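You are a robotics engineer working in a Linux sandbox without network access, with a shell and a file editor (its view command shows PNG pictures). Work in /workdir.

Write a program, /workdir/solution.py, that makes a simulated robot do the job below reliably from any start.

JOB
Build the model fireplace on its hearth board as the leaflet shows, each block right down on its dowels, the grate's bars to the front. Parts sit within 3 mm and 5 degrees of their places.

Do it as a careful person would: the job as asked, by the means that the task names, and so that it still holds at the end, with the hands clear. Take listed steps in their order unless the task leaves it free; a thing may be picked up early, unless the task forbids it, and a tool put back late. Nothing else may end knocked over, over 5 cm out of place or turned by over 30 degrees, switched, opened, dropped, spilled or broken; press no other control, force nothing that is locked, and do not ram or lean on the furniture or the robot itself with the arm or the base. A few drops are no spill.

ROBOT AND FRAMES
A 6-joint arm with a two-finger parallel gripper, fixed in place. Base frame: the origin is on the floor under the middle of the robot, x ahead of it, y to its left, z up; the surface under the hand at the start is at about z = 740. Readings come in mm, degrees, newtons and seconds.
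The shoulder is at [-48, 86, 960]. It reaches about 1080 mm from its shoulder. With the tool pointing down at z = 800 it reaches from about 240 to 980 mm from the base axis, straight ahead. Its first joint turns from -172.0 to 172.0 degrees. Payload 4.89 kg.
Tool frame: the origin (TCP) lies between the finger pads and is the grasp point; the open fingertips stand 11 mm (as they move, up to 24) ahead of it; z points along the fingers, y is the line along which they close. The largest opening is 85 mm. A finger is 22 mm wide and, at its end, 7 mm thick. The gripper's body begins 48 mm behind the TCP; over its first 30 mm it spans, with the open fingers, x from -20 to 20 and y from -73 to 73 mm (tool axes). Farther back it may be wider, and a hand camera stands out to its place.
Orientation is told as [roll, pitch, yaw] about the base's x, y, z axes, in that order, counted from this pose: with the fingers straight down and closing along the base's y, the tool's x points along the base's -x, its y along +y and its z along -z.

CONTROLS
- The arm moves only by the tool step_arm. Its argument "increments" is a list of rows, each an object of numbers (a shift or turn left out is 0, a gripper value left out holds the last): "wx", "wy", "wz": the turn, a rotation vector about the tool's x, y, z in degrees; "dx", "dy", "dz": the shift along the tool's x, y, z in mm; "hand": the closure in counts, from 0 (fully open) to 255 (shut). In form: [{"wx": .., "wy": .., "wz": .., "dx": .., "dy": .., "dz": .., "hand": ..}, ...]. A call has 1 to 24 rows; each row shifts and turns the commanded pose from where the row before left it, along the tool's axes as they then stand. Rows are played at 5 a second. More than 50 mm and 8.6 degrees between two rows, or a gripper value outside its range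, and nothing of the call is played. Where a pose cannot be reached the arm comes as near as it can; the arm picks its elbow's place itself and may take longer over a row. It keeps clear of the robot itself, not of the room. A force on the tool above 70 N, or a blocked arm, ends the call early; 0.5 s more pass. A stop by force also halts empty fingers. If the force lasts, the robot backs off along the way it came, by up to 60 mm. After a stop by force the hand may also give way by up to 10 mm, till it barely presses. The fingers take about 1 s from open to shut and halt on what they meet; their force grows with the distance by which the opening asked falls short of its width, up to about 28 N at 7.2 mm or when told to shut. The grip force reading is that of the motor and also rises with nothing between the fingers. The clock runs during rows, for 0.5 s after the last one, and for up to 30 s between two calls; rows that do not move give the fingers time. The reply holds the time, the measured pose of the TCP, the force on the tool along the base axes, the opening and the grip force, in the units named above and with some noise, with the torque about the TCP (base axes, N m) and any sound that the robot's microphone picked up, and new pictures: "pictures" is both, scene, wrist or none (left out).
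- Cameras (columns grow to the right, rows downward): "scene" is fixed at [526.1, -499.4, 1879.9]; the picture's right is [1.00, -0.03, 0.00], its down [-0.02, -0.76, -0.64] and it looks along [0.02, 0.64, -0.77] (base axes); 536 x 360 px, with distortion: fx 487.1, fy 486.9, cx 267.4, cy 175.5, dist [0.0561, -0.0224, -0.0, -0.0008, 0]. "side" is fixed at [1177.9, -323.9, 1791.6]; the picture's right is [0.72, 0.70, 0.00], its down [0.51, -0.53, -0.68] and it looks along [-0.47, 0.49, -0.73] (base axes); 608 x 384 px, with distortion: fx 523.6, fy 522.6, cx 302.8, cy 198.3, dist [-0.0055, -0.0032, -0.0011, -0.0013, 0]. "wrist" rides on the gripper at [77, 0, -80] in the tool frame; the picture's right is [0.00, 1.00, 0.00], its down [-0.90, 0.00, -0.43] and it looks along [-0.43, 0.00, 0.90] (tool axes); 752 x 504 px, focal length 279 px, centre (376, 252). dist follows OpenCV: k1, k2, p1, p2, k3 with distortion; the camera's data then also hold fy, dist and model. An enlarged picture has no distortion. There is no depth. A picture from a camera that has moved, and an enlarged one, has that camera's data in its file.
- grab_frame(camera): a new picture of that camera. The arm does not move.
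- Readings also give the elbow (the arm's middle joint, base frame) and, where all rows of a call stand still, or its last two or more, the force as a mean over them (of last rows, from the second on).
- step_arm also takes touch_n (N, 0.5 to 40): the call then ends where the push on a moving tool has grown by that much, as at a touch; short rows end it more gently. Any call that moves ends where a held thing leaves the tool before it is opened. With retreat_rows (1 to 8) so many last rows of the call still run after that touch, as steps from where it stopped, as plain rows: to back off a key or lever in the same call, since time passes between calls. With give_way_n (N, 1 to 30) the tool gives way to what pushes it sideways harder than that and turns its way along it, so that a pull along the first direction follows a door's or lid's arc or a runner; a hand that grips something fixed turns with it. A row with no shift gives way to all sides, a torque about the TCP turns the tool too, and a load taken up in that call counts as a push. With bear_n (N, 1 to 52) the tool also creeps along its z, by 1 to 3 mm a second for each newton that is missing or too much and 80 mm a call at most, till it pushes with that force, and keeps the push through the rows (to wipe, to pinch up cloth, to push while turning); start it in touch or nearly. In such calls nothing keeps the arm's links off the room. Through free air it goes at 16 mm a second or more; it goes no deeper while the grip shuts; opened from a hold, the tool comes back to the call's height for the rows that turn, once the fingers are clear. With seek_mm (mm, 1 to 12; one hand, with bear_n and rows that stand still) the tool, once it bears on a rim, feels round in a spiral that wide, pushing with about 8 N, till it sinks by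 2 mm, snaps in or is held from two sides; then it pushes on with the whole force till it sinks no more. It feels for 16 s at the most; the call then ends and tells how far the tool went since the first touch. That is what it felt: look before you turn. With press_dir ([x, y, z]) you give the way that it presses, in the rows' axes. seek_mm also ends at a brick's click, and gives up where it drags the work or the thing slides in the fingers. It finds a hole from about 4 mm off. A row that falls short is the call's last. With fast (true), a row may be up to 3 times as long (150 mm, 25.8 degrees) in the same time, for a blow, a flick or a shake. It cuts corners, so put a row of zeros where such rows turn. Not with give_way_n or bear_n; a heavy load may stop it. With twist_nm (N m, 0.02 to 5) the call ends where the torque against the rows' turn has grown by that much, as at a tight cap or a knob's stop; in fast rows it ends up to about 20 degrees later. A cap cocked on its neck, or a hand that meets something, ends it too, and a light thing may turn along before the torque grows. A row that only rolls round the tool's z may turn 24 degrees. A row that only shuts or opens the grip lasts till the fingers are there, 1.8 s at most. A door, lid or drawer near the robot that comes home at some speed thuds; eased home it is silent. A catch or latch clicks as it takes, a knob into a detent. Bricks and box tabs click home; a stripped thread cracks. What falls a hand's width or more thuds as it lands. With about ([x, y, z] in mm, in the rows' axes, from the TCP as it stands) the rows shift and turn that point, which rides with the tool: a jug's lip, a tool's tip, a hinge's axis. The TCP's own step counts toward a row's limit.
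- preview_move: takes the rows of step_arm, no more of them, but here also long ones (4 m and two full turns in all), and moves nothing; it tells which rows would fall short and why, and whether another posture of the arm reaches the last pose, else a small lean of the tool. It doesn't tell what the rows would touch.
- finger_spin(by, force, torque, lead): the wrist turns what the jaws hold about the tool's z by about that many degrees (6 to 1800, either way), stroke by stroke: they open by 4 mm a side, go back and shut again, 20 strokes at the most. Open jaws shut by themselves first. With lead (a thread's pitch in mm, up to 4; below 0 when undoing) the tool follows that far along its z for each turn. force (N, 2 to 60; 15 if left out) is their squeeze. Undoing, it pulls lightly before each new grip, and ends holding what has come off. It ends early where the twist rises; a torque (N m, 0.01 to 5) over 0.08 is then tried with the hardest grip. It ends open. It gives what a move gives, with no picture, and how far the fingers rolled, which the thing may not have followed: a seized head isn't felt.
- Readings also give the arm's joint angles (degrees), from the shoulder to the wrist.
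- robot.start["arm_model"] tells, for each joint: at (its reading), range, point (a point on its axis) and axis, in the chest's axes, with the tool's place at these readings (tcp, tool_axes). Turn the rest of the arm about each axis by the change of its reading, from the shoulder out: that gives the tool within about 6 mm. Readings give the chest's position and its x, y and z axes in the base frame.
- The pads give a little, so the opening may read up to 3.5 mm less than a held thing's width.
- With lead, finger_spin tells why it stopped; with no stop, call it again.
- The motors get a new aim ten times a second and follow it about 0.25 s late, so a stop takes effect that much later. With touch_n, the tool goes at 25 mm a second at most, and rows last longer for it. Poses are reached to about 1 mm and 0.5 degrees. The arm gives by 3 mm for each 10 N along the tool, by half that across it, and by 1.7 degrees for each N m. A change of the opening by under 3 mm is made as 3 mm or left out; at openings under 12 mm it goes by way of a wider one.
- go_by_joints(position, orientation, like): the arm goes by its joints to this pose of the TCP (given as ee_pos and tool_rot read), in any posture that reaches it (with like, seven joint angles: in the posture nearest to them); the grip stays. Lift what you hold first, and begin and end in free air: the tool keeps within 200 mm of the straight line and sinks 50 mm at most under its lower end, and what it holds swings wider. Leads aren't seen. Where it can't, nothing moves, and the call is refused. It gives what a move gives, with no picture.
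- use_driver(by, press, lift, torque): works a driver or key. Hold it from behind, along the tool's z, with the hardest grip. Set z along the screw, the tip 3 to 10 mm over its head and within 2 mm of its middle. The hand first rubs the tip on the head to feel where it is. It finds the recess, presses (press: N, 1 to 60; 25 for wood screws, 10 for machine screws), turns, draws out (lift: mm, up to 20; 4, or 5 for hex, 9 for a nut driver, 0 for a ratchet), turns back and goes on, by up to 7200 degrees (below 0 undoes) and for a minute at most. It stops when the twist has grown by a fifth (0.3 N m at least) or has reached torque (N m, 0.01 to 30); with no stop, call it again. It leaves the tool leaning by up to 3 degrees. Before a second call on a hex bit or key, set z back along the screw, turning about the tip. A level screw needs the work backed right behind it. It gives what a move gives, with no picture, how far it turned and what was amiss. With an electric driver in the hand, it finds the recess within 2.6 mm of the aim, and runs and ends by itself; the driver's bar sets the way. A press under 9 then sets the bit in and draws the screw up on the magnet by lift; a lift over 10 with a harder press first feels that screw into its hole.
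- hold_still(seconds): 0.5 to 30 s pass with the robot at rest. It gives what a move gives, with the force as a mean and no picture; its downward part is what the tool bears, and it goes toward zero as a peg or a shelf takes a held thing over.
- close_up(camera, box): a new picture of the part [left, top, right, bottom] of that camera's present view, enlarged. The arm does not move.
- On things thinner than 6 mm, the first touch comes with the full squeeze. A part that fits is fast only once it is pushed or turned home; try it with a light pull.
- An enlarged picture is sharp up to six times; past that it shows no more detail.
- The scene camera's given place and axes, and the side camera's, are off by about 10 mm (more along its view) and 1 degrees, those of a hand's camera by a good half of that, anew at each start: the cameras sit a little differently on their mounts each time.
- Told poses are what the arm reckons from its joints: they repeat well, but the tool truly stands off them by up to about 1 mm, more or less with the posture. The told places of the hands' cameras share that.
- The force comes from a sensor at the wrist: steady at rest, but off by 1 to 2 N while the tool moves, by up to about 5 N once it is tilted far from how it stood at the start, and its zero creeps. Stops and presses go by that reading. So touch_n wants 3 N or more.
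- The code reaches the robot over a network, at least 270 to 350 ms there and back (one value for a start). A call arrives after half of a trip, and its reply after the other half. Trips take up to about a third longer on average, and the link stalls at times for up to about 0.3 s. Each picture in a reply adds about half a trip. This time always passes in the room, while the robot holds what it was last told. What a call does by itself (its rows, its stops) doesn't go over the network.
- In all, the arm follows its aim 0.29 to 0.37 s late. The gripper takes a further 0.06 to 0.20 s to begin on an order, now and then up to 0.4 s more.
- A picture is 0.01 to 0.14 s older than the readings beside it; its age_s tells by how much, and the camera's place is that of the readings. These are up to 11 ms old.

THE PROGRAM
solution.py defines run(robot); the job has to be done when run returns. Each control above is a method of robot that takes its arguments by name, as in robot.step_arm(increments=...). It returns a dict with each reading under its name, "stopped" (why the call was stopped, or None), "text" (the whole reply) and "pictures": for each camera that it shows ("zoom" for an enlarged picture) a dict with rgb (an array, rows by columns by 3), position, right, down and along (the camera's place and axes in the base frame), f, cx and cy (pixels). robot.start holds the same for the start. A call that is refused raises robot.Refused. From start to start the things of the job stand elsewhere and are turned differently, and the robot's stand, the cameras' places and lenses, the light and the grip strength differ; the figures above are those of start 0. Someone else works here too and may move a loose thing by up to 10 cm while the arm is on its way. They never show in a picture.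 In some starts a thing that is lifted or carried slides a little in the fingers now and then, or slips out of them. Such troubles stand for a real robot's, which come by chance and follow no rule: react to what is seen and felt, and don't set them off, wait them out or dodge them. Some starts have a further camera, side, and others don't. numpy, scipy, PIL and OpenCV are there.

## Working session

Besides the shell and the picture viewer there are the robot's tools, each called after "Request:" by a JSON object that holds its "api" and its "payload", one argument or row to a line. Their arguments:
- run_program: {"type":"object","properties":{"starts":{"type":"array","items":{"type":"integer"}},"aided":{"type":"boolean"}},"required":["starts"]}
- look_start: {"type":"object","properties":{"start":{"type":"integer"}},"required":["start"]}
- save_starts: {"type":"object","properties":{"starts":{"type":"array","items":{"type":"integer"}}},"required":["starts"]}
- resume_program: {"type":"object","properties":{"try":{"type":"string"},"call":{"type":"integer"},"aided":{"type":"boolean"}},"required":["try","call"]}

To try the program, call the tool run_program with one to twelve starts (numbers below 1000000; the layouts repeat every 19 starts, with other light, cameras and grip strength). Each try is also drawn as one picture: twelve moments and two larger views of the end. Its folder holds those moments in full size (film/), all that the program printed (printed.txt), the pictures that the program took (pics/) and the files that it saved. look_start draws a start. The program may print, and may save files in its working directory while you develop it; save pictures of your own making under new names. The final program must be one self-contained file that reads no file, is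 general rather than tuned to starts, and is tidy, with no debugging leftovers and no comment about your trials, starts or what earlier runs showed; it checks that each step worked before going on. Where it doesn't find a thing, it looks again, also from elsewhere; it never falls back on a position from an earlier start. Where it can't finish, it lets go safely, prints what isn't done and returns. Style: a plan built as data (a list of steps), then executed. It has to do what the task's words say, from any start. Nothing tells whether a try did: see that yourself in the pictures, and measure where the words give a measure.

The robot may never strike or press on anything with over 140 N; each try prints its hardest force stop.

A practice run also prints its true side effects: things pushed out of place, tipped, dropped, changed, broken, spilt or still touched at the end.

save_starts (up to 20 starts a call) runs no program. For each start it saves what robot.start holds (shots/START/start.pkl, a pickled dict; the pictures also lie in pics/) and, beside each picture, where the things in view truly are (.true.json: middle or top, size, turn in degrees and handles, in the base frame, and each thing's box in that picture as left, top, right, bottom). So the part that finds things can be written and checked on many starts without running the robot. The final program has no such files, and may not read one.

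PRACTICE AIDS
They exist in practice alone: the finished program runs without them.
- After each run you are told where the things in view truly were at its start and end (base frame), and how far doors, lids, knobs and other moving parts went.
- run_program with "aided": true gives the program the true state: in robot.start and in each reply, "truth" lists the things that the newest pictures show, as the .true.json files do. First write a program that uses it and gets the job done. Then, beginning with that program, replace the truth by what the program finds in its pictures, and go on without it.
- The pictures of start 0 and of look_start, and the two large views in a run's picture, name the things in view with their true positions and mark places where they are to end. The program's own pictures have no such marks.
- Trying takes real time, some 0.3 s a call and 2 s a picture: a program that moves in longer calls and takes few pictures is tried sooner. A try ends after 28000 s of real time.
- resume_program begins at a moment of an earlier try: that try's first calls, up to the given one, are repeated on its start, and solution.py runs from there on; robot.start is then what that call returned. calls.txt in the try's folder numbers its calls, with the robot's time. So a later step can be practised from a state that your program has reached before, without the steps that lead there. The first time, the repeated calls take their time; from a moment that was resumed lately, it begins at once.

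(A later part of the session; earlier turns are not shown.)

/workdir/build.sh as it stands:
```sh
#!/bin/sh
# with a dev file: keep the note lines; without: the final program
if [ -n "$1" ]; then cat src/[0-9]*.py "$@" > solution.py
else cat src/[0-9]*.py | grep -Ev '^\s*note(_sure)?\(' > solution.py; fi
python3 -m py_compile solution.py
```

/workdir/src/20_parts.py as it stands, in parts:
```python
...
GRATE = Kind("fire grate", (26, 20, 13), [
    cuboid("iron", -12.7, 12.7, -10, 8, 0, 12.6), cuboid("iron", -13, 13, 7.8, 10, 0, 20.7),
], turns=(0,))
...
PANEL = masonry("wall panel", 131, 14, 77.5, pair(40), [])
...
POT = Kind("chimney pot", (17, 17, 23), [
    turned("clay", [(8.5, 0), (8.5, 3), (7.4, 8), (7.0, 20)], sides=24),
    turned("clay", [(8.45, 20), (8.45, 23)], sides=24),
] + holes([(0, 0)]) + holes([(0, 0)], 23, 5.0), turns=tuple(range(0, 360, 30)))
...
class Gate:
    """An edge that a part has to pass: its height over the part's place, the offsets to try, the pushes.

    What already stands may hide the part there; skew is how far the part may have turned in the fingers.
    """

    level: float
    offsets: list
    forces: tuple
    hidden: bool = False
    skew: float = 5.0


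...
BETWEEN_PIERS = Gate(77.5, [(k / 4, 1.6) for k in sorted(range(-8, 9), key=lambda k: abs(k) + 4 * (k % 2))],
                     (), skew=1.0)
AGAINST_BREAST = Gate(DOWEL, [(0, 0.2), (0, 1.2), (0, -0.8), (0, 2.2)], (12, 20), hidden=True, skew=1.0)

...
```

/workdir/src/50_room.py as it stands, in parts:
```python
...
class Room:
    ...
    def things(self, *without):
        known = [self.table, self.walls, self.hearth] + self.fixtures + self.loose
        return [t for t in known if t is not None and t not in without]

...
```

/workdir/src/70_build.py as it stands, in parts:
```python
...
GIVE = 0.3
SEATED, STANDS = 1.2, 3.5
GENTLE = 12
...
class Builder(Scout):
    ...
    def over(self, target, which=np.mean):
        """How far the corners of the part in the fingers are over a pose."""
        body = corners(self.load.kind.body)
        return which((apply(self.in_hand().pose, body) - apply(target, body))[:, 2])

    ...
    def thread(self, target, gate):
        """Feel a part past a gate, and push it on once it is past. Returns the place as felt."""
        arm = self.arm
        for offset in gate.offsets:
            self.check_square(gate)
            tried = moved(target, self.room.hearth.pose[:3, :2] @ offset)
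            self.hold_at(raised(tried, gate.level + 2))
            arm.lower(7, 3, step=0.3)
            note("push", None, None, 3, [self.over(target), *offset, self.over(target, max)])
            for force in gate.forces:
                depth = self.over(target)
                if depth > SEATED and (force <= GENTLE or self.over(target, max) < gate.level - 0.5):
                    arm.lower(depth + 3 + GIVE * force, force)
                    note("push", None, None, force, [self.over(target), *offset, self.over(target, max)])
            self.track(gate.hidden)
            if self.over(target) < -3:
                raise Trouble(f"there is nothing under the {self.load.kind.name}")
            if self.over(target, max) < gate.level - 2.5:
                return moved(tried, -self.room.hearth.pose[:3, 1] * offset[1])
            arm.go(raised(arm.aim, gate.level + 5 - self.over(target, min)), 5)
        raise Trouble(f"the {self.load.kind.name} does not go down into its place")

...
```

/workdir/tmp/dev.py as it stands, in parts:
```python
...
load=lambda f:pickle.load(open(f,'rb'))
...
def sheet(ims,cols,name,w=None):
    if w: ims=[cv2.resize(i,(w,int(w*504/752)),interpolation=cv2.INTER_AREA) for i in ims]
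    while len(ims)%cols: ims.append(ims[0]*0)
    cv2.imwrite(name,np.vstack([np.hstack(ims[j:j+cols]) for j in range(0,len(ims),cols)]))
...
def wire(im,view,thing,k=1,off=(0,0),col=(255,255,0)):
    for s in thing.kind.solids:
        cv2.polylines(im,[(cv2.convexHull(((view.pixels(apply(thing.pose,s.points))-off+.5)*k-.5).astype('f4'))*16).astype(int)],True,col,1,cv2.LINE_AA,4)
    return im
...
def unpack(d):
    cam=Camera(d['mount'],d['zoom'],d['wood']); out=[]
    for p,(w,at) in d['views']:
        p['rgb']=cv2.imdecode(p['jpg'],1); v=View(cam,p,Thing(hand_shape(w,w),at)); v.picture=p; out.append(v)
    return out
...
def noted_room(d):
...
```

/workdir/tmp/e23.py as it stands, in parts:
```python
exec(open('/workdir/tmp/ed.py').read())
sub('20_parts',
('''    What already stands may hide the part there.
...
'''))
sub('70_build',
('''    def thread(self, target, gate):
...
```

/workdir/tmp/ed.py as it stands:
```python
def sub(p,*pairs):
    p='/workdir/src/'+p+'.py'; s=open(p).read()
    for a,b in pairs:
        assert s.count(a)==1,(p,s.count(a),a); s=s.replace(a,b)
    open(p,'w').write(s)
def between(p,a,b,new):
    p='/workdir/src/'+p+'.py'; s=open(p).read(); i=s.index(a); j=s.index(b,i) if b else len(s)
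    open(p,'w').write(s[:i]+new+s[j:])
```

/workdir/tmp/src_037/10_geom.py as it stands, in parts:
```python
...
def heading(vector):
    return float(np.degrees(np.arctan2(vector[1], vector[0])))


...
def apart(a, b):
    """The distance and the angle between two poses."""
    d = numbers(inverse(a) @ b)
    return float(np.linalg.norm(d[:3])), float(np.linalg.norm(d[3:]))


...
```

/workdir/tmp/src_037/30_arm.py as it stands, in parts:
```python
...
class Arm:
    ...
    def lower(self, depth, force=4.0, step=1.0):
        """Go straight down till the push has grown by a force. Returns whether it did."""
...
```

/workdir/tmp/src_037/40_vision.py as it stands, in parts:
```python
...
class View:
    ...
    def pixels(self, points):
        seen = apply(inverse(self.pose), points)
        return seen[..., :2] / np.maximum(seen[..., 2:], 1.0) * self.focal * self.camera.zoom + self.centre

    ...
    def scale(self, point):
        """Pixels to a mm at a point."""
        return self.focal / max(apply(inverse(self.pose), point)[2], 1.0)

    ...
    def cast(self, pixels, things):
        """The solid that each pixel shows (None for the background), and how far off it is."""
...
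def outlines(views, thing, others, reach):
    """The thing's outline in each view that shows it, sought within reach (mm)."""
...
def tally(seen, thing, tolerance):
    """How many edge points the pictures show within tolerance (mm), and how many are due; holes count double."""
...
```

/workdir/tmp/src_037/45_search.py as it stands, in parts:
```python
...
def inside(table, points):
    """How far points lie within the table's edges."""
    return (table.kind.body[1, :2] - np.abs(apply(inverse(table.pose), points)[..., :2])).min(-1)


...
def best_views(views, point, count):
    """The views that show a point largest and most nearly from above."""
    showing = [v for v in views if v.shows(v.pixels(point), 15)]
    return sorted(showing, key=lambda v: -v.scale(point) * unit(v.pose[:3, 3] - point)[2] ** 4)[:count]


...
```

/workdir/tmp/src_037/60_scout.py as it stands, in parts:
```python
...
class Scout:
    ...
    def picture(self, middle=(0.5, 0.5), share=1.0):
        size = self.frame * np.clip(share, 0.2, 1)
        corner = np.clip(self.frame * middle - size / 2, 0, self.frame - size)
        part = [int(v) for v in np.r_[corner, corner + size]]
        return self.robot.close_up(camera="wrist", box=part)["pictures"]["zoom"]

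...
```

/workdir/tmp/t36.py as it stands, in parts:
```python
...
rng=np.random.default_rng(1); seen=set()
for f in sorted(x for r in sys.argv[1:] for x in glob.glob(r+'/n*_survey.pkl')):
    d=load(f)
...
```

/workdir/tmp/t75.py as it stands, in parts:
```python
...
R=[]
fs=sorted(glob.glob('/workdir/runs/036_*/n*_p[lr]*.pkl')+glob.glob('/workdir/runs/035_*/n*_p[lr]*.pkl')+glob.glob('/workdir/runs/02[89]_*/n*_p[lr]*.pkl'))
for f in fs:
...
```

View /workdir/runs/041_start383/film.png

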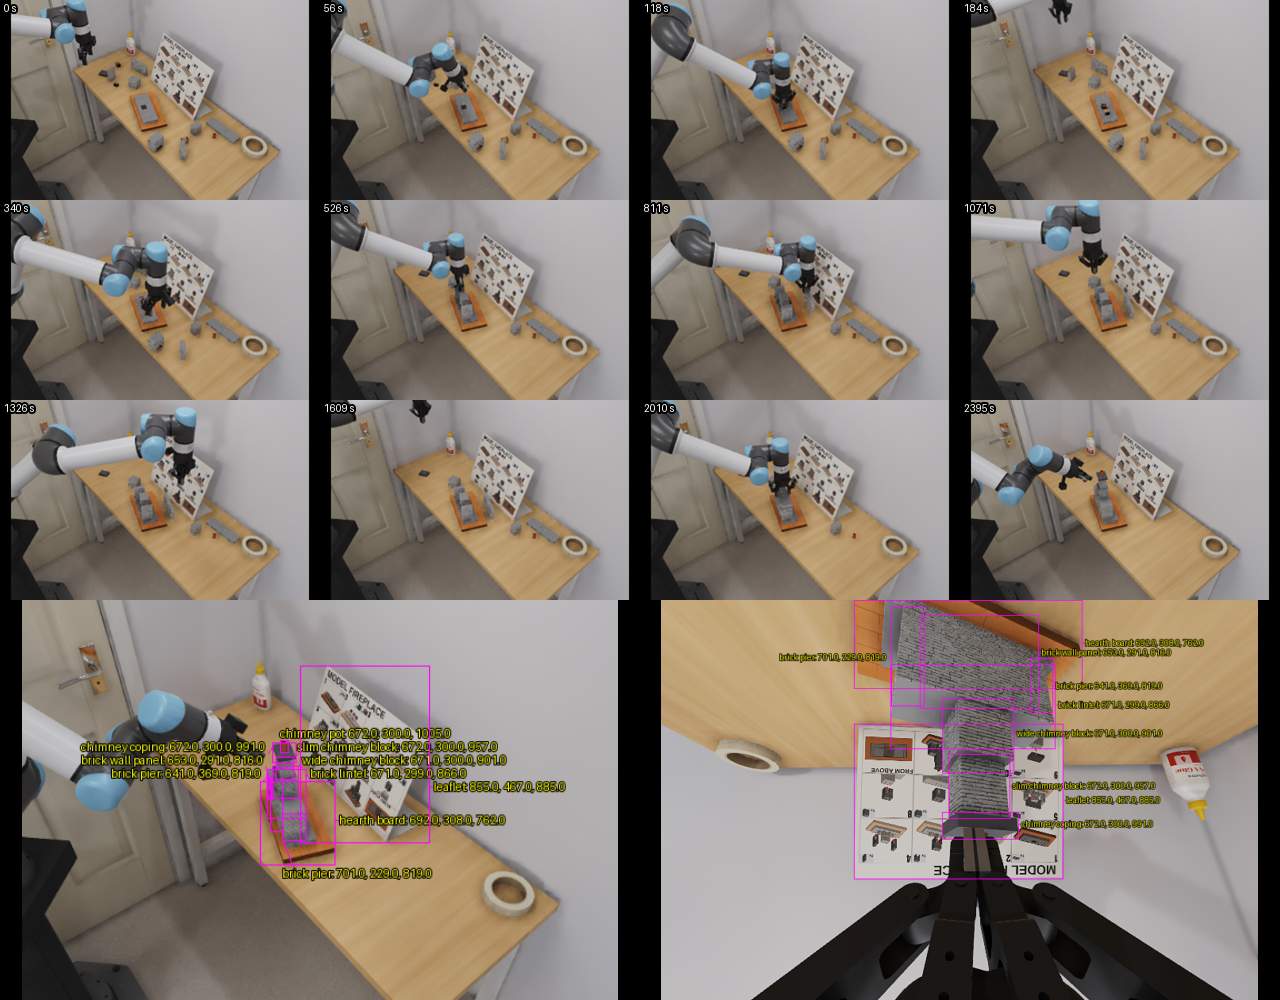

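```bash
cd /workdir && sed -n '110,400p' src/45_search.py
```

```text
def best_views(views, point, count):
    """The views that show a point largest and most nearly from above."""
    showing = [v for v in views if v.shows(v.pixels(point), 15)]
    return sorted(showing, key=lambda v: -v.scale(point) * unit(v.pose[:3, 3] - point)[2] ** 4)[:count]


def find_hearth(views, table, kind):
    """The hearth board by its red rim, and its front by the slab that lies on it."""
    grid = Grid(table.pose, *table.kind.size[:2], 4.0)
    fits = []
    for view in views:
        rim = (view.colour[..., 1] > 0.06) & (view.colour[..., 0] > -0.05)
        for at in grid.rectangles(grid.lay(view, rim, HEARTH.size[2]), *HEARTH.size[:2], 1, rim=20):
            fits += [fit([view], Thing(kind, at @ pose(rz=turn)), [table], (10, 6, 3, 1.5),
                         (10, 10, 8, 1, 1, 5)) for turn in (0, 180)]
    hearth, sure = max(fits, key=lambda f: f[1], default=(None, 0))
    if sure < SURE:
        raise Trouble("the hearth board is not in sight")
    return Thing(kind, pose(*hearth.pose[:2, 3], table.pose[2, 3], rz=heading(hearth.pose[:, 0])))


def first_sight(camera, views, table):
    """The bare hearth board, with the camera calibrated on it; from other guesses of its mount if need be."""
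    fits = []
    for shift in itertools.product((0, -12, 12), repeat=2):
        camera.mount = pose(*shift)
        hearth = find_hearth(views, table, HEARTH)
        fits.append((calibrate(camera, views, hearth, [table], 1e-3), camera.mount, hearth))
        if fits[-1][0] > CLEAR:
            break
    _, camera.mount, hearth = max(fits, key=lambda f: f[0])
    return hearth


class Fall:
    """The search for a fallen part: many poses, each let down on what is there, are tried on the views."""

    STRIDE = 4

    def __init__(self, views, known, kind, place):
        self.known, self.kind, self.place = known[:1] + known[2:], kind, place
        self.views = sorted(best_views(views, place, len(views)), key=lambda view: -view.scale(place))[:6]
        self.maps = [self.evidence(view) for view in self.views]
        self.grid = Grid(pose(*place[:2]), 480, 480, 4.0)
        cells = [self.grid.place(column, row, 0)[:3, 3] for row, column in np.ndindex(self.grid.shape)]
        self.ground = cv2.erode(np.float32(ground(self.known, cells)).reshape(self.grid.shape), disc(3))
        marks = np.array(list(itertools.product((-1, -0.8, -0.4, 0, 0.4, 0.8, 1), repeat=3)))
        marks = marks[np.isin((np.abs(marks) == 1).sum(1), (1, 2))]
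        self.points, self.outward = marks * kind.size / 2, np.trunc(marks)
        on_edge = np.abs(self.outward).sum(1) == 2
        spans = np.where(self.outward, 1, np.array(kind.size) / 5).prod(1)
        self.area, self.length = spans * ~on_edge, spans * on_edge
        self.along = (self.outward == 0) * on_edge[:, None]

    def evidence(self, view):
        """Coarse maps: the odds for the part against what is known there, that thing's distance, and edges."""
        rows, columns = np.mgrid[0:view.shape[1]:self.STRIDE, 0:view.shape[0]:self.STRIDE]
        solids, depth = view.cast(np.c_[columns.ravel(), rows.ravel()].astype(float), self.known)
        names = finishes(solids)
        colour = cv2.blur(view.colour, (self.STRIDE,) * 2)[rows, columns].reshape(-1, 3)

        def like(finish):
            return np.exp(-0.5 * np.square((colour - finish) / [0.1, 0.07, 0.55]).sum(1))

        usual = like([FINISH[name] for name in names])
        own = np.max([like(FINISH[name]) for name in set(finishes(self.kind.solids)) - {"wood", "log", "hole"}], 0)
        odds = (own - usual) / (own + usual + 0.05) * (np.isfinite(depth) & ~np.isin(names, ("hand", "paper")))
        edges = cv2.GaussianBlur(view.edges(2.0), (0, 0), 2.0)[rows, columns]
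        return np.float32(np.dstack([np.c_[odds, np.minimum(depth, 2000)].reshape(edges.shape), edges]))

    def sunk(self, points):
        """How far the deepest of some points lies under the top of what is there."""
        cells = apply(inverse(self.grid.frame), points)[..., :2] / self.grid.cell
        return (View.sample(self.ground, cells.round()) - points[..., 2]).max(-1)

    def tried(self, poses):
        """Let poses of the part's middle down till they touch. Returns how far the views bear each out."""
        turns = poses[:, :3, :3].transpose(0, 2, 1)
        total = 100 * np.minimum(inside(self.known[0], poses[:, :3, 3]) - 10, 0)
        points = self.points @ turns + poses[:, None, :3, 3]
        rise = self.sunk(points)
        poses[:, 2, 3] += rise
        points[..., 2] += rise[:, None]
        for view, maps in zip(self.views, self.maps):
            sight = view.pose[:3, 3] - points
            distance = np.linalg.norm(sight, axis=2)
            facing = (sight @ poses[:, :3, :3] * self.outward).max(2) / distance
            pixels = view.pixels(points)
            odds, depth, *edge = np.moveaxis(View.sample(maps, pixels / self.STRIDE), 2, 0)
            x, y = np.moveaxis(unit(view.pixels(points + self.along @ turns) - pixels), 2, 0)
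            lined = edge[0] * (y * y - x * x) - edge[1] * 2 * x * y
            seen = (facing > 0) & (distance < depth + 6)
            total = total + (seen * facing * odds) @ self.area + 8 * (seen * lined) @ self.length
        return total

    def likeliest(self, spread):
        """The pose of the part's bulk, by random steps uphill from many beginnings."""
        random = np.random.default_rng(0)
        rests = itertools.islice(itertools.cycle(self.kind.all_rests), 2000)
        poses = np.array([pose(rz=random.uniform(0, 360)) @ rest for rest in rests] * 2)
        poses[2000:, :3, :3] = Rotation.random(2000, random).as_matrix()
        poses[:, :3, 3] = self.place + random.normal(0, spread, (len(poses), 3))
        scores = np.concatenate([self.tried(some) for some in np.split(poses, 4)])
        for keep, reach in zip(np.geomspace(200, 10, 24).astype(int), np.geomspace(10, 1, 24)):
            steps = random.normal(0, reach, (800 // keep * keep, 6))
            steps[:keep] = steps[random.random(steps.shape) < 0.5] = 0
            poses = np.tile(poses[np.argsort(-scores)[:keep]], (800 // keep, 1, 1))
            poses[:, :3, :3] = Rotation.from_rotvec(1.5 * steps[:, 3:], True).as_matrix() @ poses[:, :3, :3]
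            poses[:, :3, 3] += steps[:, :3]
            scores = self.tried(poses).reshape(-1, keep)
            poses, scores = poses[scores.argmax(0) * keep + np.arange(keep)], scores.max(0)
        return poses[scores.argmax()] @ pose(*-self.kind.body.mean(0))


class Survey:
    """What stands on the table, from the space that the views leave when the bare top is cut away."""

    LEVELS = [*range(0, 88, 4), *range(88, 200, 12)]

    def __init__(self, views, known, likely):
        self.views, self.known, self.likely = [], list(known), list(likely)
        self.table = known[0]
        self.grid = Grid(self.table.pose, *self.table.kind.size[:2], 2.0)
        self.heights = np.full(self.grid.shape[::-1], self.LEVELS[-1])
        self.add(views)

    def add(self, views):
        self.views += views
        for view in views:
            bare = cv2.erode(view.bare_table, disc(3))
            for below, height in itertools.pairwise(self.LEVELS):
                self.heights[(self.heights >= height) & (self.grid.lay(view, bare, height) > 0)] = below

    def unexplained(self, height):
        """For each cell, how many views show something unknown at a height."""
        return sum(self.grid.lay(v, v.unexplained(self.known), height) for v in self.views)

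    def layer(self, height, beside):
        """At a height: the share of the views that show something unknown, and their edges there."""
        area, edges, count = 0, 0, 0.5
        for view in self.views:
            free = 1 - view.silhouette(beside + [view.hand])
            laid = self.grid.lay(view, np.dstack([view.lines, view.unexplained(self.known), free]), height)
            turn = np.exp(2j * np.radians(heading(view.pose[:3, 0] @ self.grid.frame[:3, :3])))
            edges = edges + (laid[..., 0] - 1j * laid[..., 1]) * laid[..., 3] * np.complex64(turn)
            area, count = area + laid[..., 2], count + laid[..., 3]
        return area / count, edges / count

    def match(self, kind, guesses, least=SURE, count=3, reaches=(6, 3, 1.5, 1)):
        """The guess that the pictures bear out best, fitted to them; None if they bear out none."""
        things = [t for t in self.likely if t.kind is kind] + [Thing(kind, at) for at in guesses]
        fits = [fit(best_views(self.views, t.middle, count), t, self.known, reaches) for t in things]
        taken = Boxes.joined([t.boxes for t in self.known[2:]])
        for thing, sure in sorted(fits, key=lambda f: -f[1]):
            if sure > least and thing.boxes.gap(taken) > -DOWEL - 1:
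                note_sure(thing, sure)
                self.known.append(thing)
                return thing
        return None

    def guesses(self, kind):
        """Where a part that stands upright may be, by its top face."""
        length, width, height = kind.size
        area, edges = self.layer(height, self.known[2:])
        return [at @ pose(rz=turn) for at in self.grid.rectangles(area, length, width, 3, edges=edges)
                for turn in range(0, 360 // len(kind.turns), 180 if abs(length - width) > 8 else 90)]

    def locate(self, kind, place):
        """Roughly where a part lies that has fallen far or near from a place."""
        return Fall(self.views, self.known, kind, place).likeliest(75)[:3, 3]

    def propose(self, kind, place):
        """Add how a part most likely lies at a place to the poses that are worth trying."""
        fall = Fall(self.views, self.known, kind, place)
        at, views, known = fall.likeliest(35), fall.views[:4], fall.known
        flips = [Thing(kind, at @ flip) for flip in kind.flips]
        depths = np.array([fall.sunk(flip.points) for flip in flips])
        fits = dict(fit(views, flip, known, (4, 2, 1.5, 1), ANYHOW)
                    for flip in itertools.compress(flips, depths < depths.min() + DOWEL - 2))
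        part = right_way_up(views, list(fits), known)
        sure = fits[part]
        level = moved(lying(kind, part.pose)[0], np.r_[part.middle[:2], ground(known, [part.middle])])
        flat, flat_sure = fit(views, Thing(kind, level), known, (2, 1.5, 1))
        note("fallen " + kind.name, None, part, sure, [10 * flat_sure, *part.pose[2, :3] * 10])
        self.likely.append(flat if apart(level, part.pose)[1] < 4 and flat_sure > 0.7 * sure else part)

    def find_fixtures(self):
        """The roll of tape, and the leaflet by the front of its foot, as the table behind it can't be seen."""
        length, depth, _ = LEAFLET.size
        feet = [at @ pose(rz=180 * (at[:3, 1] @ self.table.pose[:3, 1] < 0)) @ pose(y=depth / 4)
                for at in self.grid.rectangles(np.float32(self.heights > 0), length, depth / 2, 3)]
        self.match(LEAFLET, feet, SURE, 8, (14, 8, 4))
        self.match(TAPE, self.guesses(TAPE), FAINT, 3, (14, 8, 4, 2))

    def leftovers(self, views=2):
        """The spots where at least so many views show something unknown."""
        unknown = np.uint8((self.heights > 0) & (self.unexplained(6) >= views))
        return blobs(cv2.morphologyEx(cv2.morphologyEx(unknown, cv2.MORPH_CLOSE, disc(3)), cv2.MORPH_OPEN, disc(5)), 30)

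    def clutter(self):
        """Boxes round whatever else stands on the table; a small spot is low, or under a part its shadow."""
        solids, level = [], self.table.pose[2, 3]
        for blob in self.leftovers():
            at, size, _ = self.grid.outline(blob)
            if size < 45 and ground(self.known[:1] + self.known[2:], [at[:3, 3]]) > level + 1:
                continue
            for low, high in [(0, 30), (30, 60), (60, 90), (90, 200)]:
                if low < 2 * size and (blob & (self.heights > low)).sum() > 20:
                    at, length, width = self.grid.outline(blob & (self.heights > low))
                    solids.append(Solid("stone", corners(block(length + 10, width + 10, high)), at))
        return [Thing(Kind("clutter", (0, 0, 0), solids), np.eye(4))] if solids else []
```

```bash
cd /workdir && sed -n '175,250p;269,322p' src/40_vision.py; cat tmp/t47.py tmp/t57.py
```

```text
                owners += [solid] * count
        points, normals = np.reshape(points, (-1, 3)), np.reshape(normals, (-1, 2))
        pixels = view.pixels(apply(thing.pose, points))
        keep = view.shows(pixels, 3)
        if not keep.any():
            return cls(view, points[keep], normals[keep], points[keep], keep[keep])
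        beside = np.vstack([pixels - 0.8 * normals, pixels + 1.5 * normals])
        inner, outer = np.split(view.cast(beside, [thing] + others)[0], 2)
        contrast = shades_of(outer) - shades_of(inner)
        keep &= (inner == np.array(owners)) & (finishes(outer) != "hand")
        keep &= np.linalg.norm(contrast, axis=1) > 1.2
        return cls(view, points[keep], normals[keep], contrast[keep], finishes(inner)[keep] == "hole")

    def search(self, at, reach):
        """Look along each normal for the change of colour that is due there; a hole may be light or dark."""
        pixels = self.view.pixels(apply(at, self.points))
        steps = np.arange(-np.ceil(reach) - 1, np.ceil(reach) + 1.5)
        tangents = self.normals[:, ::-1] * [1, -1]
        grid = (pixels[:, None, None] + steps[:, None, None] * self.normals[:, None, None]
                + np.array([-1.0, 0.0, 1.0])[:, None] * tangents[:, None, None])
        colour = View.sample(self.view.shades, grid, np.nan).mean(2)
        profile = np.einsum("nsc,nc->ns", colour, unit(self.contrast))
        rise = np.nan_to_num(profile[:, 2:] - profile[:, :-2])
        rise /= np.linalg.norm(self.contrast, axis=1, keepdims=True)
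        rise[self.hollow] = 2 * np.abs(rise[self.hollow])
        best = np.argmax(rise * np.exp(-0.7 * (steps[1:-1] / reach) ** 2), axis=1)
        best = np.clip(best, 1, rise.shape[1] - 2)
        before, peak, after = (rise[np.arange(len(best)), best + k] for k in (-1, 0, 1))
        bend = np.minimum(before - 2 * peak + after, -1e-6)
        offset = steps[best + 1] + np.clip(0.5 * (before - after) / bend, -1, 1)
        self.marks = pixels + offset[:, None] * self.normals
        self.found = (peak > 0.12) & (peak >= before) & (peak >= after)

    def misfit(self, at):
        """How far the found edges lie from the part's edges, in pixels."""
        error = ((self.view.pixels(apply(at, self.points)) - self.marks) * self.normals).sum(1)
        return error[self.found]


def outlines(views, thing, others, reach):
    """The thing's outline in each view that shows it, sought within reach (mm)."""
    seen = [Outline.of(view, thing, others) for view in views]
    seen = [o for o in seen if len(o.points) >= 6]
    for outline in seen:
        outline.search(thing.pose, max(reach * outline.view.scale(thing.middle), 2.5))
    return seen


def tally(seen, thing, tolerance):
    """How many edge points the pictures show within tolerance (mm), and how many are due; holes count double."""
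    near = due = 0
    for outline in seen:
        weights = 1 + outline.hollow
        limit = max(1.2, tolerance * outline.view.scale(thing.middle))
        near += weights[outline.found] @ (np.abs(outline.misfit(thing.pose)) < limit)
        due += weights.sum()
    return near, due


def support(seen, thing, tolerance):
    """The share of the due edges that the pictures show."""
    near, due = tally(seen, thing, tolerance)
    return near / max(due, 12)


def shading(view, thing, others):
    """How well the light and dark of a part's finishes agree with a view; 0 if it has only one."""
    outline = view.pixels(thing.points)
    pixels = np.dstack(np.meshgrid(*np.linspace(outline.min(0), outline.max(0), 70).T)).reshape(-1, 2)
    solids = view.cast(pixels, [thing] + others)[0]
    own = view.shows(pixels) & [solid in thing.kind.solids for solid in solids]
    due = [FINISH[name][2] for name in finishes(solids[own])]
    return np.corrcoef(due, View.sample(view.colour, pixels[own])[:, 2])[0, 1] if len(set(due)) > 1 else 0.0


def right_way_up(views, ways, others):
LEVEL = (10, 10, 0, 0, 0, 15)
ANYHOW = (3, 3, 3, 3, 3, 3)


def fit(views, thing, others, reaches=(6, 3, 1.5, 0.8), freedom=LEVEL):
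    """The thing moved onto its edges in the views, and how well they bear it out.

    freedom tells how far it may shift along and turn about the base's axes.
    """
    free = np.flatnonzero(freedom)
    pivot = pose(*thing.middle)
    held = inverse(pivot) @ thing.pose
    total = np.zeros(6)

    def placed(change):
        values = total.copy()
        values[free] += change
        return pivot @ pose(*values) @ held

    for reach in reaches:
        seen = outlines(views, thing, others, reach)
        if sum(o.found.sum() for o in seen) < 8:
            return thing, 0.0
        softness = max(0.5, reach * np.mean([o.view.scale(thing.middle) for o in seen]) / 4)
        total[free] += solve(lambda change: np.concatenate([o.misfit(placed(change)) for o in seen]),
                             np.array(freedom, float)[free], softness)
        thing = Thing(thing.kind, placed(0.0))
    reach = max(reaches[-1], 1.5)
    return thing, support(outlines(views, thing, others, reach), thing, 0.6 * reach)


def calibrate(camera, views, hearth, others, rise):
    """Move the camera's mount and the hearth, its height within rise, till the views agree. Returns how well."""
    def errors(change):
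        camera.mount, camera.zoom = mount @ pose(*change[:6]), zoom + change[6] / 100
        hearth.pose = at @ pose(*change[7:10], rz=change[10])
        return np.concatenate([o.misfit(hearth.pose) for o in seen])

    for reach in (16, 10, 6, 3, 1.5, 1, 0.8):
        for _ in range(6):
            seen = outlines(views, hearth, others, reach)
            if len(seen) < 3:
                return 0.0
            mount, zoom, at = camera.mount, camera.zoom, hearth.pose
            found = solve(errors, [5, 5, 8, 0.6, 0.6, 0.6, 0.02, 10, 10, rise, 3], max(0.5, reach / 2))
            errors(found)
            if np.abs(found).max() < reach / 12:
                break
    return support(seen, hearth, 0.5)


PALM = np.cos(np.radians(63))


exec(open('/workdir/tmp/rooms.py').read())
ims=[]
for f in sys.argv[1:]:
    v,t,o,d=noted(glob.glob(f'/workdir/runs/{f}_*.pkl')[0])
    im=np.ascontiguousarray(d['picture']['rgb'][...,::-1]); im=(255*(im/255)**0.7).astype('u1')
    for ol in outlines([v],t,o,1.5):
        for q,fo in zip(v.pixels(apply(t.pose,ol.points)),ol.found): cv2.circle(im,tuple((q*16).astype(int)),32,(0,255,0) if fo else (0,0,255),-1,cv2.LINE_AA,4)
    wire(im,v,v.hand,col=(255,128,0)); cv2.putText(im,f,(5,20),0,0.7,(0,255,255),2); ims.append(im)
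sheet(ims,3,'/workdir/tmp/o.png',620)
exec(open('/workdir/tmp/rooms.py').read())
# crops of the fallen (non-upright) things of a survey note in its last views
d=load(sys.argv[1]); views=unpack(d); room=noted_room(d); ims=[]
for t in room.loose:
    if not t.upright:
        print(t.kind.name,t.middle,t.pose[2,:3])
        vs=sorted(best_views(views,t.middle,len(views)),key=lambda v:-v.scale(t.middle))[:4]
        ims+=[cropfit(v.picture,v,t,room.things(t),320,1.7,reach=1.5) for v in vs]+[np.zeros((320,320,3),'u1')]*(4-len(vs))
sheet(ims,4,'/workdir/tmp/o.png')
for t in d['truth']:
    if t.get('tilt',0)>3: print(t['name'],t['centre'],t['yaw'],t['tilt'])
```

```bash
cd /workdir
cat tmp/rooms.py | head -60; python3 tmp/t57.py runs/041_start383/n205_survey.pkl; cp tmp/o.png tmp/o2.png; python3 tmp/t47.py 041_start383/n100 041_start383/n259 041_start383/n326
```

```text
exec(open('/workdir/tmp/dev.py').read())
sys.path.insert(0,'/workdir/tmp'); from lay import things as lay_things
def true_room(s):
    T=lay_things(s); st=load(f'/workdir/shots/{s}/start.pkl'); room=Room(Kinematics(st))
    at,lf=load('/workdir/tmp/tables.pkl')[s]; at=moved(at,[0,0,740-at[2,3]]); lf=moved(lf,[0,0,740-lf[2,3]])
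    room.table,room.walls=[Thing(k,at) for k in furniture(1200,472)]
    th=true_things(T); room.hearth=[t for t in th if t.kind is HEARTH][0]
    room.fixtures=[Thing(LEAFLET,lf)]+[Thing(Kind('clutter',(0,0,0),[Solid('stone',corners(block(70,70,200)),at@pose(-520,165)),Solid('stone',corners(block(112,112,30)),at@pose(509,156))],margin=2.0),np.eye(4))]
    room.loose=[t for t in th if t.kind not in(HEARTH,LEAFLET)]
    return room
def draw_room(room,paths=(),k=0.6):
    im=np.full((int(600*k),int(1300*k),3),255,np.uint8); back=inverse(room.table.pose)
    P=lambda p:((apply(back,p)[...,:2]*[1,-1]+[650,270])*k).astype(np.int32)
    for t in room.things(room.walls):
        for s in t.kind.solids: cv2.polylines(im,[cv2.convexHull(P(apply(t.pose,s.points)))],True,(0,110,0) if t in room.loose else (120,120,120),1,cv2.LINE_AA)
    a=np.radians(np.arange(-40,100,2)); cv2.polylines(im,[P(np.c_[60+920*np.cos(a),920*np.sin(a),a*0])],False,(200,200,255),1)
    for pts,col in paths: cv2.polylines(im,[P(pts)],False,col,1,cv2.LINE_AA)
    return im
def add_part(room,step,place):
    solids=room.hearth.kind.solids+[Solid(s.finish,s.points,place) for s in step.kind.solids]
    room.hearth=Thing(Kind(HEARTH.name,HEARTH.size,solids),room.hearth.pose)
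wall panel [1247.24  182.17  775.22] [0.04 0.68 0.74]
```

View /workdir/tmp/o2.png

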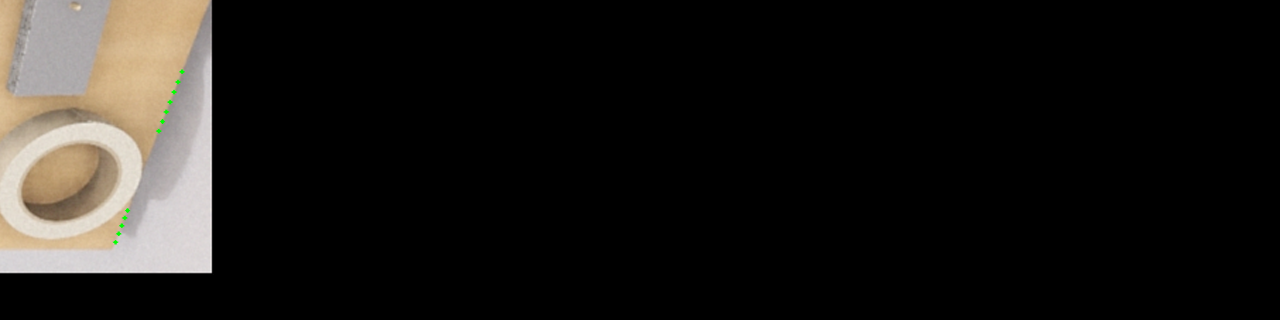

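View /workdir/tmp/o.png

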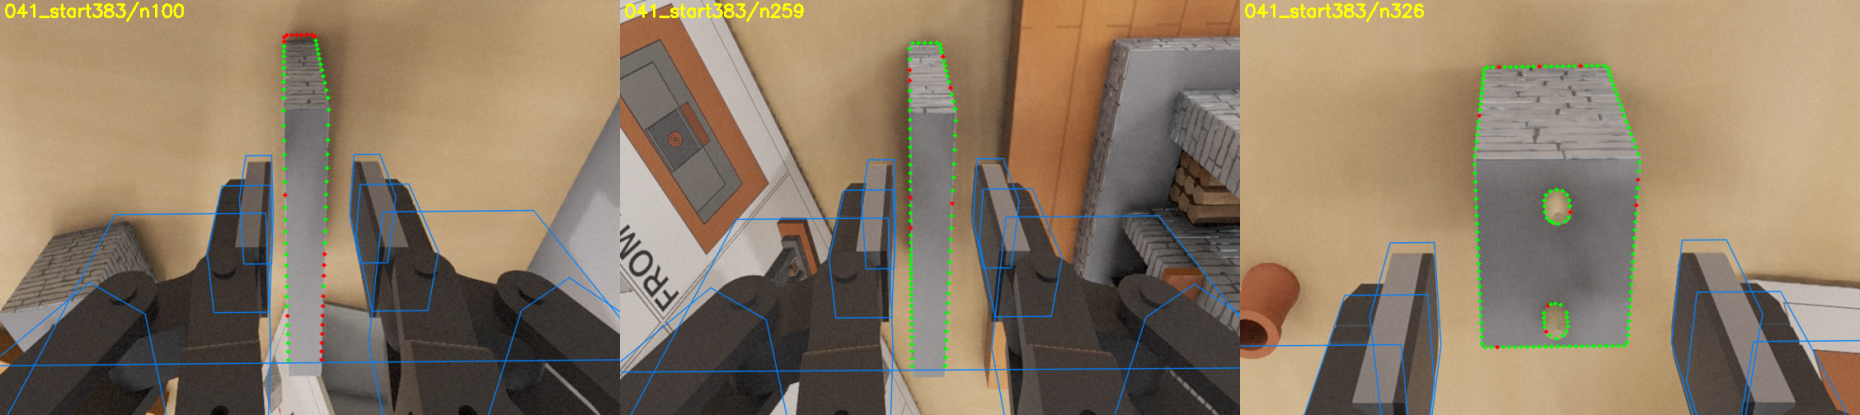

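```bash
cd /workdir && cat > tmp/t70.py <<'E'
exec(open('/workdir/tmp/rooms.py').read())
fs=[]
for r in sorted(glob.glob('/workdir/runs/041_*')+glob.glob('/workdir/runs/037_*')+glob.glob('/workdir/runs/036_*')+glob.glob('/workdir/runs/029_*')):
    fs+=sorted(glob.glob(r+'/n*_survey.pkl'))[1:]
for f in fs[int(sys.argv[1])::2]:
    d=load(f); views=unpack(d); room=noted_room(d)
    for t in room.loose:
        c=[x for x in d['truth'] if x['name'].endswith(t.kind.name)]
        err=min([np.linalg.norm(x['centre']-t.middle) for x in c]+[999])
        if t.upright and err<12 and t.kind not in (POT,GRATE,PANEL): continue
        seen=outlines(best_views(views,t.middle,3 if t.upright else 5),t,room.things(t),1.5)
        near,due=tally(seen,t,0.9)
        print(f[14:-11],t.kind.name.replace(' ','_'),int(t.upright),round(err),near,due,len(seen),round(float(inside(room.table,t.middle))),flush=True)
E
(timeout 560 python3 tmp/t70.py 0 > tmp/a.txt 2>&1 &  timeout 560 python3 tmp/t70.py 1 > tmp/b.txt 2>&1; wait); cat tmp/a.txt tmp/b.txt | wc -l; echo FALSE; cat tmp/a.txt tmp/b.txt | awk '$4>=15' | sort; echo TRUE-smallest;  cat tmp/a.txt tmp/b.txt | awk '$4<15' | sort -n -k6 | head -14
```

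```text
837
FALSE
036_start346/n224 wall_panel 0 15 88 128 3 151
036_start351/n195 wall_panel 0 599 16 24 2 54
036_start351/n242 wall_panel 0 596 10 10 1 55
037_start355/n224 wall_panel 0 866 12 13 1 7
037_start355/n231 wall_panel 0 868 54 72 4 17
037_start355/n240 wall_panel 0 904 104 197 4 2
041_start364/n137 chimney_pot 0 820 11 17 2 78
041_start383/n200 wall_panel 0 458 8 8 1 29
041_start383/n205 wall_panel 0 464 12 12 1 25
041_start383/n212 wall_panel 0 464 0 0 0 28
041_start383/n216 wall_panel 0 409 11 13 1 28
041_start383/n220 wall_panel 0 377 37 58 3 17
041_start383/n224 wall_panel 0 348 30 39 2 27
041_start383/n228 wall_panel 0 354 26 28 2 32
041_start383/n233 wall_panel 0 475 7 9 1 23
041_start383/n237 wall_panel 0 447 17 17 2 19
041_start383/n243 wall_panel 0 385 37 65 3 17
041_start383/n247 wall_panel 0 406 27 30 2 17
TRUE-smallest
029_start204/n116 fire_grate 0 4 35 41 3 201
037_start352/n008 fire_grate 1 3 44 48 2 211
036_start330/n003 chimney_pot 1 2 43 54 1 108
036_start330/n012 chimney_pot 1 3 33 54 1 108
036_start330/n014 chimney_pot 1 3 33 54 1 108
036_start330/n219 chimney_pot 1 3 35 54 1 107
036_start330/n221 chimney_pot 1 3 35 54 1 107
041_start368/n025 chimney_pot 1 1 52 54 1 108
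041_start368/n027 chimney_pot 1 1 52 54 1 108
041_start368/n179 chimney_pot 1 1 50 54 1 108
036_start347/n019 fire_grate 1 4 56 62 3 198
036_start346/n003 fire_grate 1 4 57 67 3 142
037_start346/n003 fire_grate 1 4 63 67 3 142
041_start367/n003 fire_grate 1 4 56 68 3 155
```

```bash
cd /workdir && cat > tmp/t71.py <<'E'
exec(open('/workdir/tmp/rooms.py').read())
for r in sorted(glob.glob('/workdir/runs/041_*')+glob.glob('/workdir/runs/037_*'),key=lambda r:int(r.split('start')[-1])%19):
    d=load(glob.glob(r+'/n003_survey.pkl')[0]); n,p,s=d['things'][0]
    print(r[14:],int(r.split('start')[-1])%19,p[:3,3].round(1),round(heading(p[:,0]),1),np.round(s), 'back',round(p[:3,3]@[.7071,.7071,0]+s[1]/2), [t[0] for t in d['things'] if t[0] in('leaflet','tape roll','clutter')])
E
python3 tmp/t71.py; sed -n '1,99p' src/45_search.py | sed -n '/^def straight\|^def find_table\|^def edge/,$p'; grep -n "^def \|^class " src/45_search.py | head
```

```text
041_start362 1 [646.4 195.8 741.1] -44.9 [1200.  472.    0.] back 831 ['leaflet', 'tape roll', 'clutter']
041_start363 2 [611.2 230.  739.4] -44.9 [1200.  471.    0.] back 830 ['leaflet', 'tape roll', 'clutter']
041_start364 3 [751.7 371.2 739.4] -44.9 [1198.  471.    0.] back 1029 ['leaflet', 'tape roll', 'clutter']
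041_start383 3 [755.  372.6 739.8] -44.7 [1201.  471.    0.] back 1033 ['leaflet', 'clutter']
041_start365 4 [575.6 335.2 739.6] -44.9 [1199.  470.    0.] back 879 ['leaflet', 'tape roll', 'clutter']
037_start346 4 [577.2 335.3 739.8] -44.9 [1199.  470.    0.] back 880 ['leaflet', 'tape roll', 'clutter']
041_start366 5 [574.7 263.7 739.6] -44.8 [1199.  471.    0.] back 828 ['leaflet', 'tape roll', 'clutter']
037_start347 5 [575.7 265.7 739.7] -45.0 [1200.  471.    0.] back 831 ['leaflet', 'tape roll', 'clutter']
041_start367 6 [505.5 336.5 739.6] -44.9 [1198.  470.    0.] back 830 ['leaflet', 'tape roll', 'clutter']
037_start348 6 [505.3 336.5 739.8] -45.1 [1199.  470.    0.] back 830 ['leaflet', 'tape roll', 'clutter']
041_start368 7 [751.5 369.4 739.7] -45.2 [1200.  469.    0.] back 1027 ['leaflet', 'clutter']
041_start369 8 [646.5 265.4 739.6] -44.8 [1198.  469.    0.] back 879 ['leaflet', 'tape roll', 'clutter']
041_start370 9 [575.8 406.  739.4] -44.8 [1199.  470.    0.] back 929 ['leaflet', 'tape roll', 'clutter']
037_start351 9 [575.1 405.9 738.9] -44.9 [1200.  471.    0.] back 929 ['leaflet', 'tape roll', 'clutter']
041_start371 10 [574.8 334.6 740.1] -45.1 [1199.  470.    0.] back 878 ['leaflet', 'tape roll', 'clutter']
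037_start352 10 [575.4 333.3 740.7] -45.2 [1200.  468.    0.] back 877 ['leaflet', 'tape roll', 'clutter']
041_start372 11 [680.  228.7 739.7] -45.0 [1200.  470.    0.] back 878 ['leaflet', 'tape roll', 'clutter']
037_start355 13 [647.2 406.4 740.9] -45.1 [1198.  470.    0.] back 980 ['leaflet', 'tape roll', 'clutter']
def find_table(views, height):
    """The table and the walls round it, from the straight edges of the wood that the views show.

    Broad stretches of wood give its front and back; between those, narrow ones count too, for its ends.
    """
    grid = Grid(pose(400, 0, height), 2400, 2400, 4.0)
    wood = np.uint8(sum(grid.lay(view, view.bare_table) for view in views) > 0)

    def rim(breadth):
        pieces = blobs(cv2.morphologyEx(wood, cv2.MORPH_OPEN, disc(breadth)), 1500)
        if not pieces:
            raise Trouble("the table is not in sight")
        rows, columns = np.nonzero(cv2.morphologyEx(np.uint8(np.any(pieces, axis=0)), cv2.MORPH_GRADIENT, disc(3)))
        return apply(grid.frame, np.c_[columns, rows, 0 * rows] * grid.cell)

    broad = rim(21)
    turn = max(np.arange(0, 90, 0.1), key=lambda turn: sum(
        np.square(crowding(values)).sum() for values in apply(pose(rz=-turn), broad).T[:2]))
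    frame = max((pose(z=height, rz=turn + quarter) for quarter in range(0, 360, 90)),
                key=lambda frame: apply(inverse(frame), broad)[:, 1].min())
    sides, narrow = bounds(apply(inverse(frame), broad)[:, 1]), apply(inverse(frame), rim(3))
    ends = bounds(narrow[(narrow[:, 1] > sides[0]) & (narrow[:, 1] < sides[1]), 0])
    return [Thing(kind, frame @ pose(ends.mean(), sides.mean())) for kind in furniture(np.ptp(ends), np.ptp(sides))]


6:class Grid:
58:def blobs(mask, least):
65:def crowding(values):
70:def bounds(values):
75:def find_table(views, height):
100:def inside(table, points):
105:def ground(things, points):
111:def best_views(views, point, count):
117:def find_hearth(views, table, kind):
132:def first_sight(camera, views, table):
```

```bash
cd /workdir && cat > tmp/t72.py <<'E'
exec(open('/workdir/tmp/rooms.py').read())
ims=[]
for f in sys.argv[1:]:
    d=load(glob.glob(f'/workdir/runs/{f}_survey.pkl')[0]); views=unpack(d); room=noted_room(d)
    for t in room.loose:
        if not t.upright:
            v=best_views(views,t.middle,1)[0]
            im=np.ascontiguousarray(v.picture['rgb'][...,::-1]); wire(im,v,t,col=(0,0,255))
            for x in room.fixtures: wire(im,v,x,col=(255,128,0))
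            cv2.putText(im,f,(5,20),0,0.7,(0,255,255),2); ims.append(im)
sheet(ims,3,'/workdir/tmp/o.png',560)
E
python3 tmp/t72.py 041_start383/n205 041_start383/n228 041_start383/n247 036_start351/n195 037_start355/n231 037_start355/n240
```

```text
(no output)
```

View /workdir/tmp/o.png

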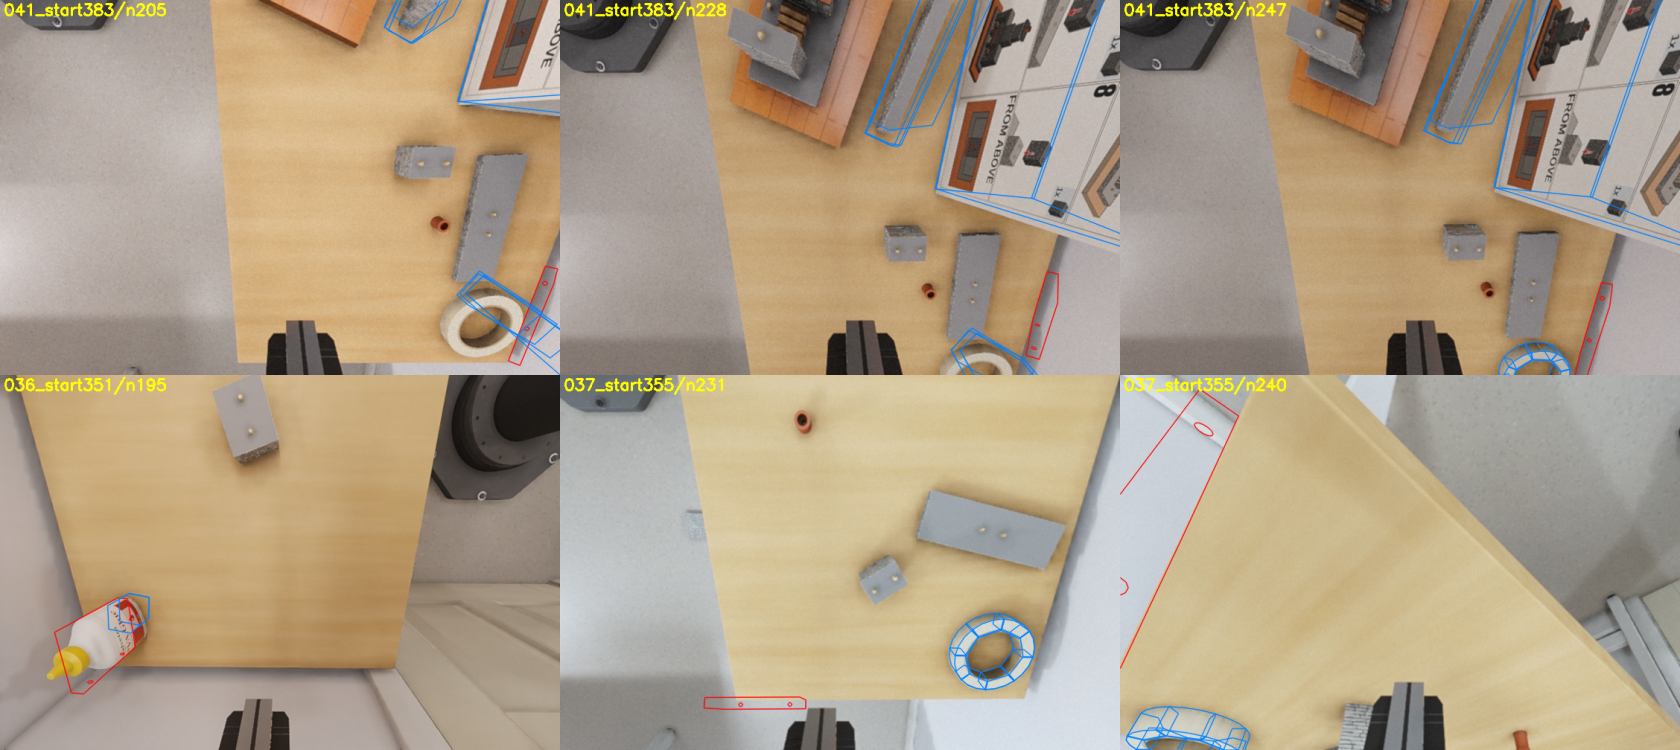

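```bash
cd /workdir && cat > tmp/e24.py <<'E'
exec(open('/workdir/tmp/ed.py').read())
sub('45_search',
('''        self.likely.append(flat if apart(level, part.pose)[1] < 4 and flat_sure > 0.7 * sure else part)
''','''        part = flat if apart(level, part.pose)[1] < 4 and flat_sure > 0.7 * sure else part
        if self.stands_out(part, views):
            self.likely.append(part)

    def stands_out(self, part, views):
        """Whether enough of a part's edges show where it is seen against the table, and not beyond its edge."""
        views = [view for view in views if np.isfinite(view.cast(view.pixels([part.middle]), [self.table])[1][0])]
        return tally(outlines(views, part, self.known, 1.5), part, 0.9)[0] > 24
'''))
sub('20_parts',
('''    What already stands may hide the part there; skew is how far the part may have turned in the fingers.
''','''    The part is past it at a depth under it, and may have turned in the fingers by skew at the most.
    What already stands may hide the part there.
'''),
('''    hidden: bool = False
    skew: float = 5.0
''','''    depth: float = 2.5
    skew: float = 5.0
    hidden: bool = False
'''),
("(), skew=1.0)","(), depth=4.5, skew=1.0)"),
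("hidden=True, skew=1.0)","skew=1.0, hidden=True)"))
sub('70_build',
("arm.lower(7, 3, step=0.3)","arm.lower(gate.depth + 5, 3, step=0.3)"),
("< gate.level - 2.5:","< gate.level - gate.depth:"),
('''                depth = self.over(target)
                if depth > SEATED and (force <= GENTLE or self.over(target, max) < gate.level - 0.5):
                    arm.lower(depth + 3 + GIVE * force, force)
''','''                height = self.over(target)
                if height > SEATED and (force <= GENTLE or self.over(target, max) < gate.level - 0.5):
                    arm.lower(height + 3 + GIVE * force, force)
'''))
E
python3 tmp/e24.py && ./build.sh tmp/hooks.py && head -12 tmp/dev.py && cat > tmp/t73.py <<'E'
exec(open('/workdir/tmp/rooms.py').read())
L=[l.split() for l in open('/workdir/tmp/a.txt')]+[l.split() for l in open('/workdir/tmp/b.txt')]
L=[l for l in L if l[2]=='0']
for l in sorted(L)[int(sys.argv[1])::2]:
    d=load(f'/workdir/runs/{l[0]}_survey.pkl'); views=unpack(d); room=noted_room(d)
    for t in room.loose:
        if t.upright or t.kind.name.replace(' ','_')!=l[1]: continue
        vs=sorted(best_views(views,t.middle,len(views)),key=lambda v:-v.scale(t.middle))[:4]
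        vs=[v for v in vs if np.isfinite(v.cast(v.pixels([t.middle]),[room.table])[1][0])]
        print(l[0],l[1],l[3],len(vs),tally(outlines(vs,t,[x for x in room.things(t) if x.kind.name!='clutter'],1.5),t,0.9)[0],flush=True)
E
(timeout 560 python3 tmp/t73.py 0 > tmp/mc0.txt 2>&1 &  timeout 560 python3 tmp/t73.py 1 > tmp/mc1.txt 2>&1; wait); echo FALSE; cat tmp/mc[01].txt | awk '$3>=16' | sort; echo TRUE-smallest;  cat tmp/mc[01].txt | awk '$3<16' | sort -n -k5 | head -5; cat tmp/mc[01].txt | wc -l
```

```text
import pickle,sys,glob,json,time
_src=''.join(open(f).read() for f in sorted(glob.glob('/workdir/src/[0-9]*.py')))
exec(compile(_src,'/workdir/tmp/_all.py','exec')); open('/workdir/tmp/_all.py','w').write(_src)
np.set_printoptions(precision=2,suppress=True,linewidth=170)
load=lambda f:pickle.load(open(f,'rb'))
KINDS={'hearth board':HEARTH,'log rack':RACK,'brick pier':PIER,'fire grate':GRATE,'chimney breast':BREAST,'brick wall panel':PANEL,'brick lintel':LINTEL,'wide chimney block':WIDE,'slim chimney block':SLIM,'chimney coping':COPING,'chimney pot':POT,'leaflet':LEAFLET}
def true_things(T):
    out=[]
    for t in T:
        if t['name'] in KINDS:
            p=pose(*t['centre'][:2],740,rz=t['yaw'])
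            if t['name']=='chimney breast': p=p@pose(y=6.5)
FALSE
036_start351/n195 wall_panel 599 2 16
036_start351/n242 wall_panel 596 2 19
037_start355/n224 wall_panel 866 0 0
037_start355/n231 wall_panel 868 1 14
037_start355/n240 wall_panel 904 1 23
041_start364/n137 chimney_pot 820 2 48
041_start383/n200 wall_panel 458 0 0
041_start383/n205 wall_panel 464 0 0
041_start383/n212 wall_panel 464 0 0
041_start383/n216 wall_panel 409 0 0
041_start383/n220 wall_panel 377 0 0
041_start383/n224 wall_panel 348 0 0
041_start383/n228 wall_panel 354 0 0
041_start383/n233 wall_panel 475 0 0
041_start383/n237 wall_panel 447 0 0
041_start383/n243 wall_panel 385 0 0
041_start383/n247 wall_panel 406 0 0
TRUE-smallest
029_start204/n116 fire_grate 4 3 35
037_start348/n098 fire_grate 4 4 69
036_start346/n239 wall_panel 11 3 75
036_start346/n231 wall_panel 13 3 85
029_start202/n049 fire_grate 4 4 86
133
```

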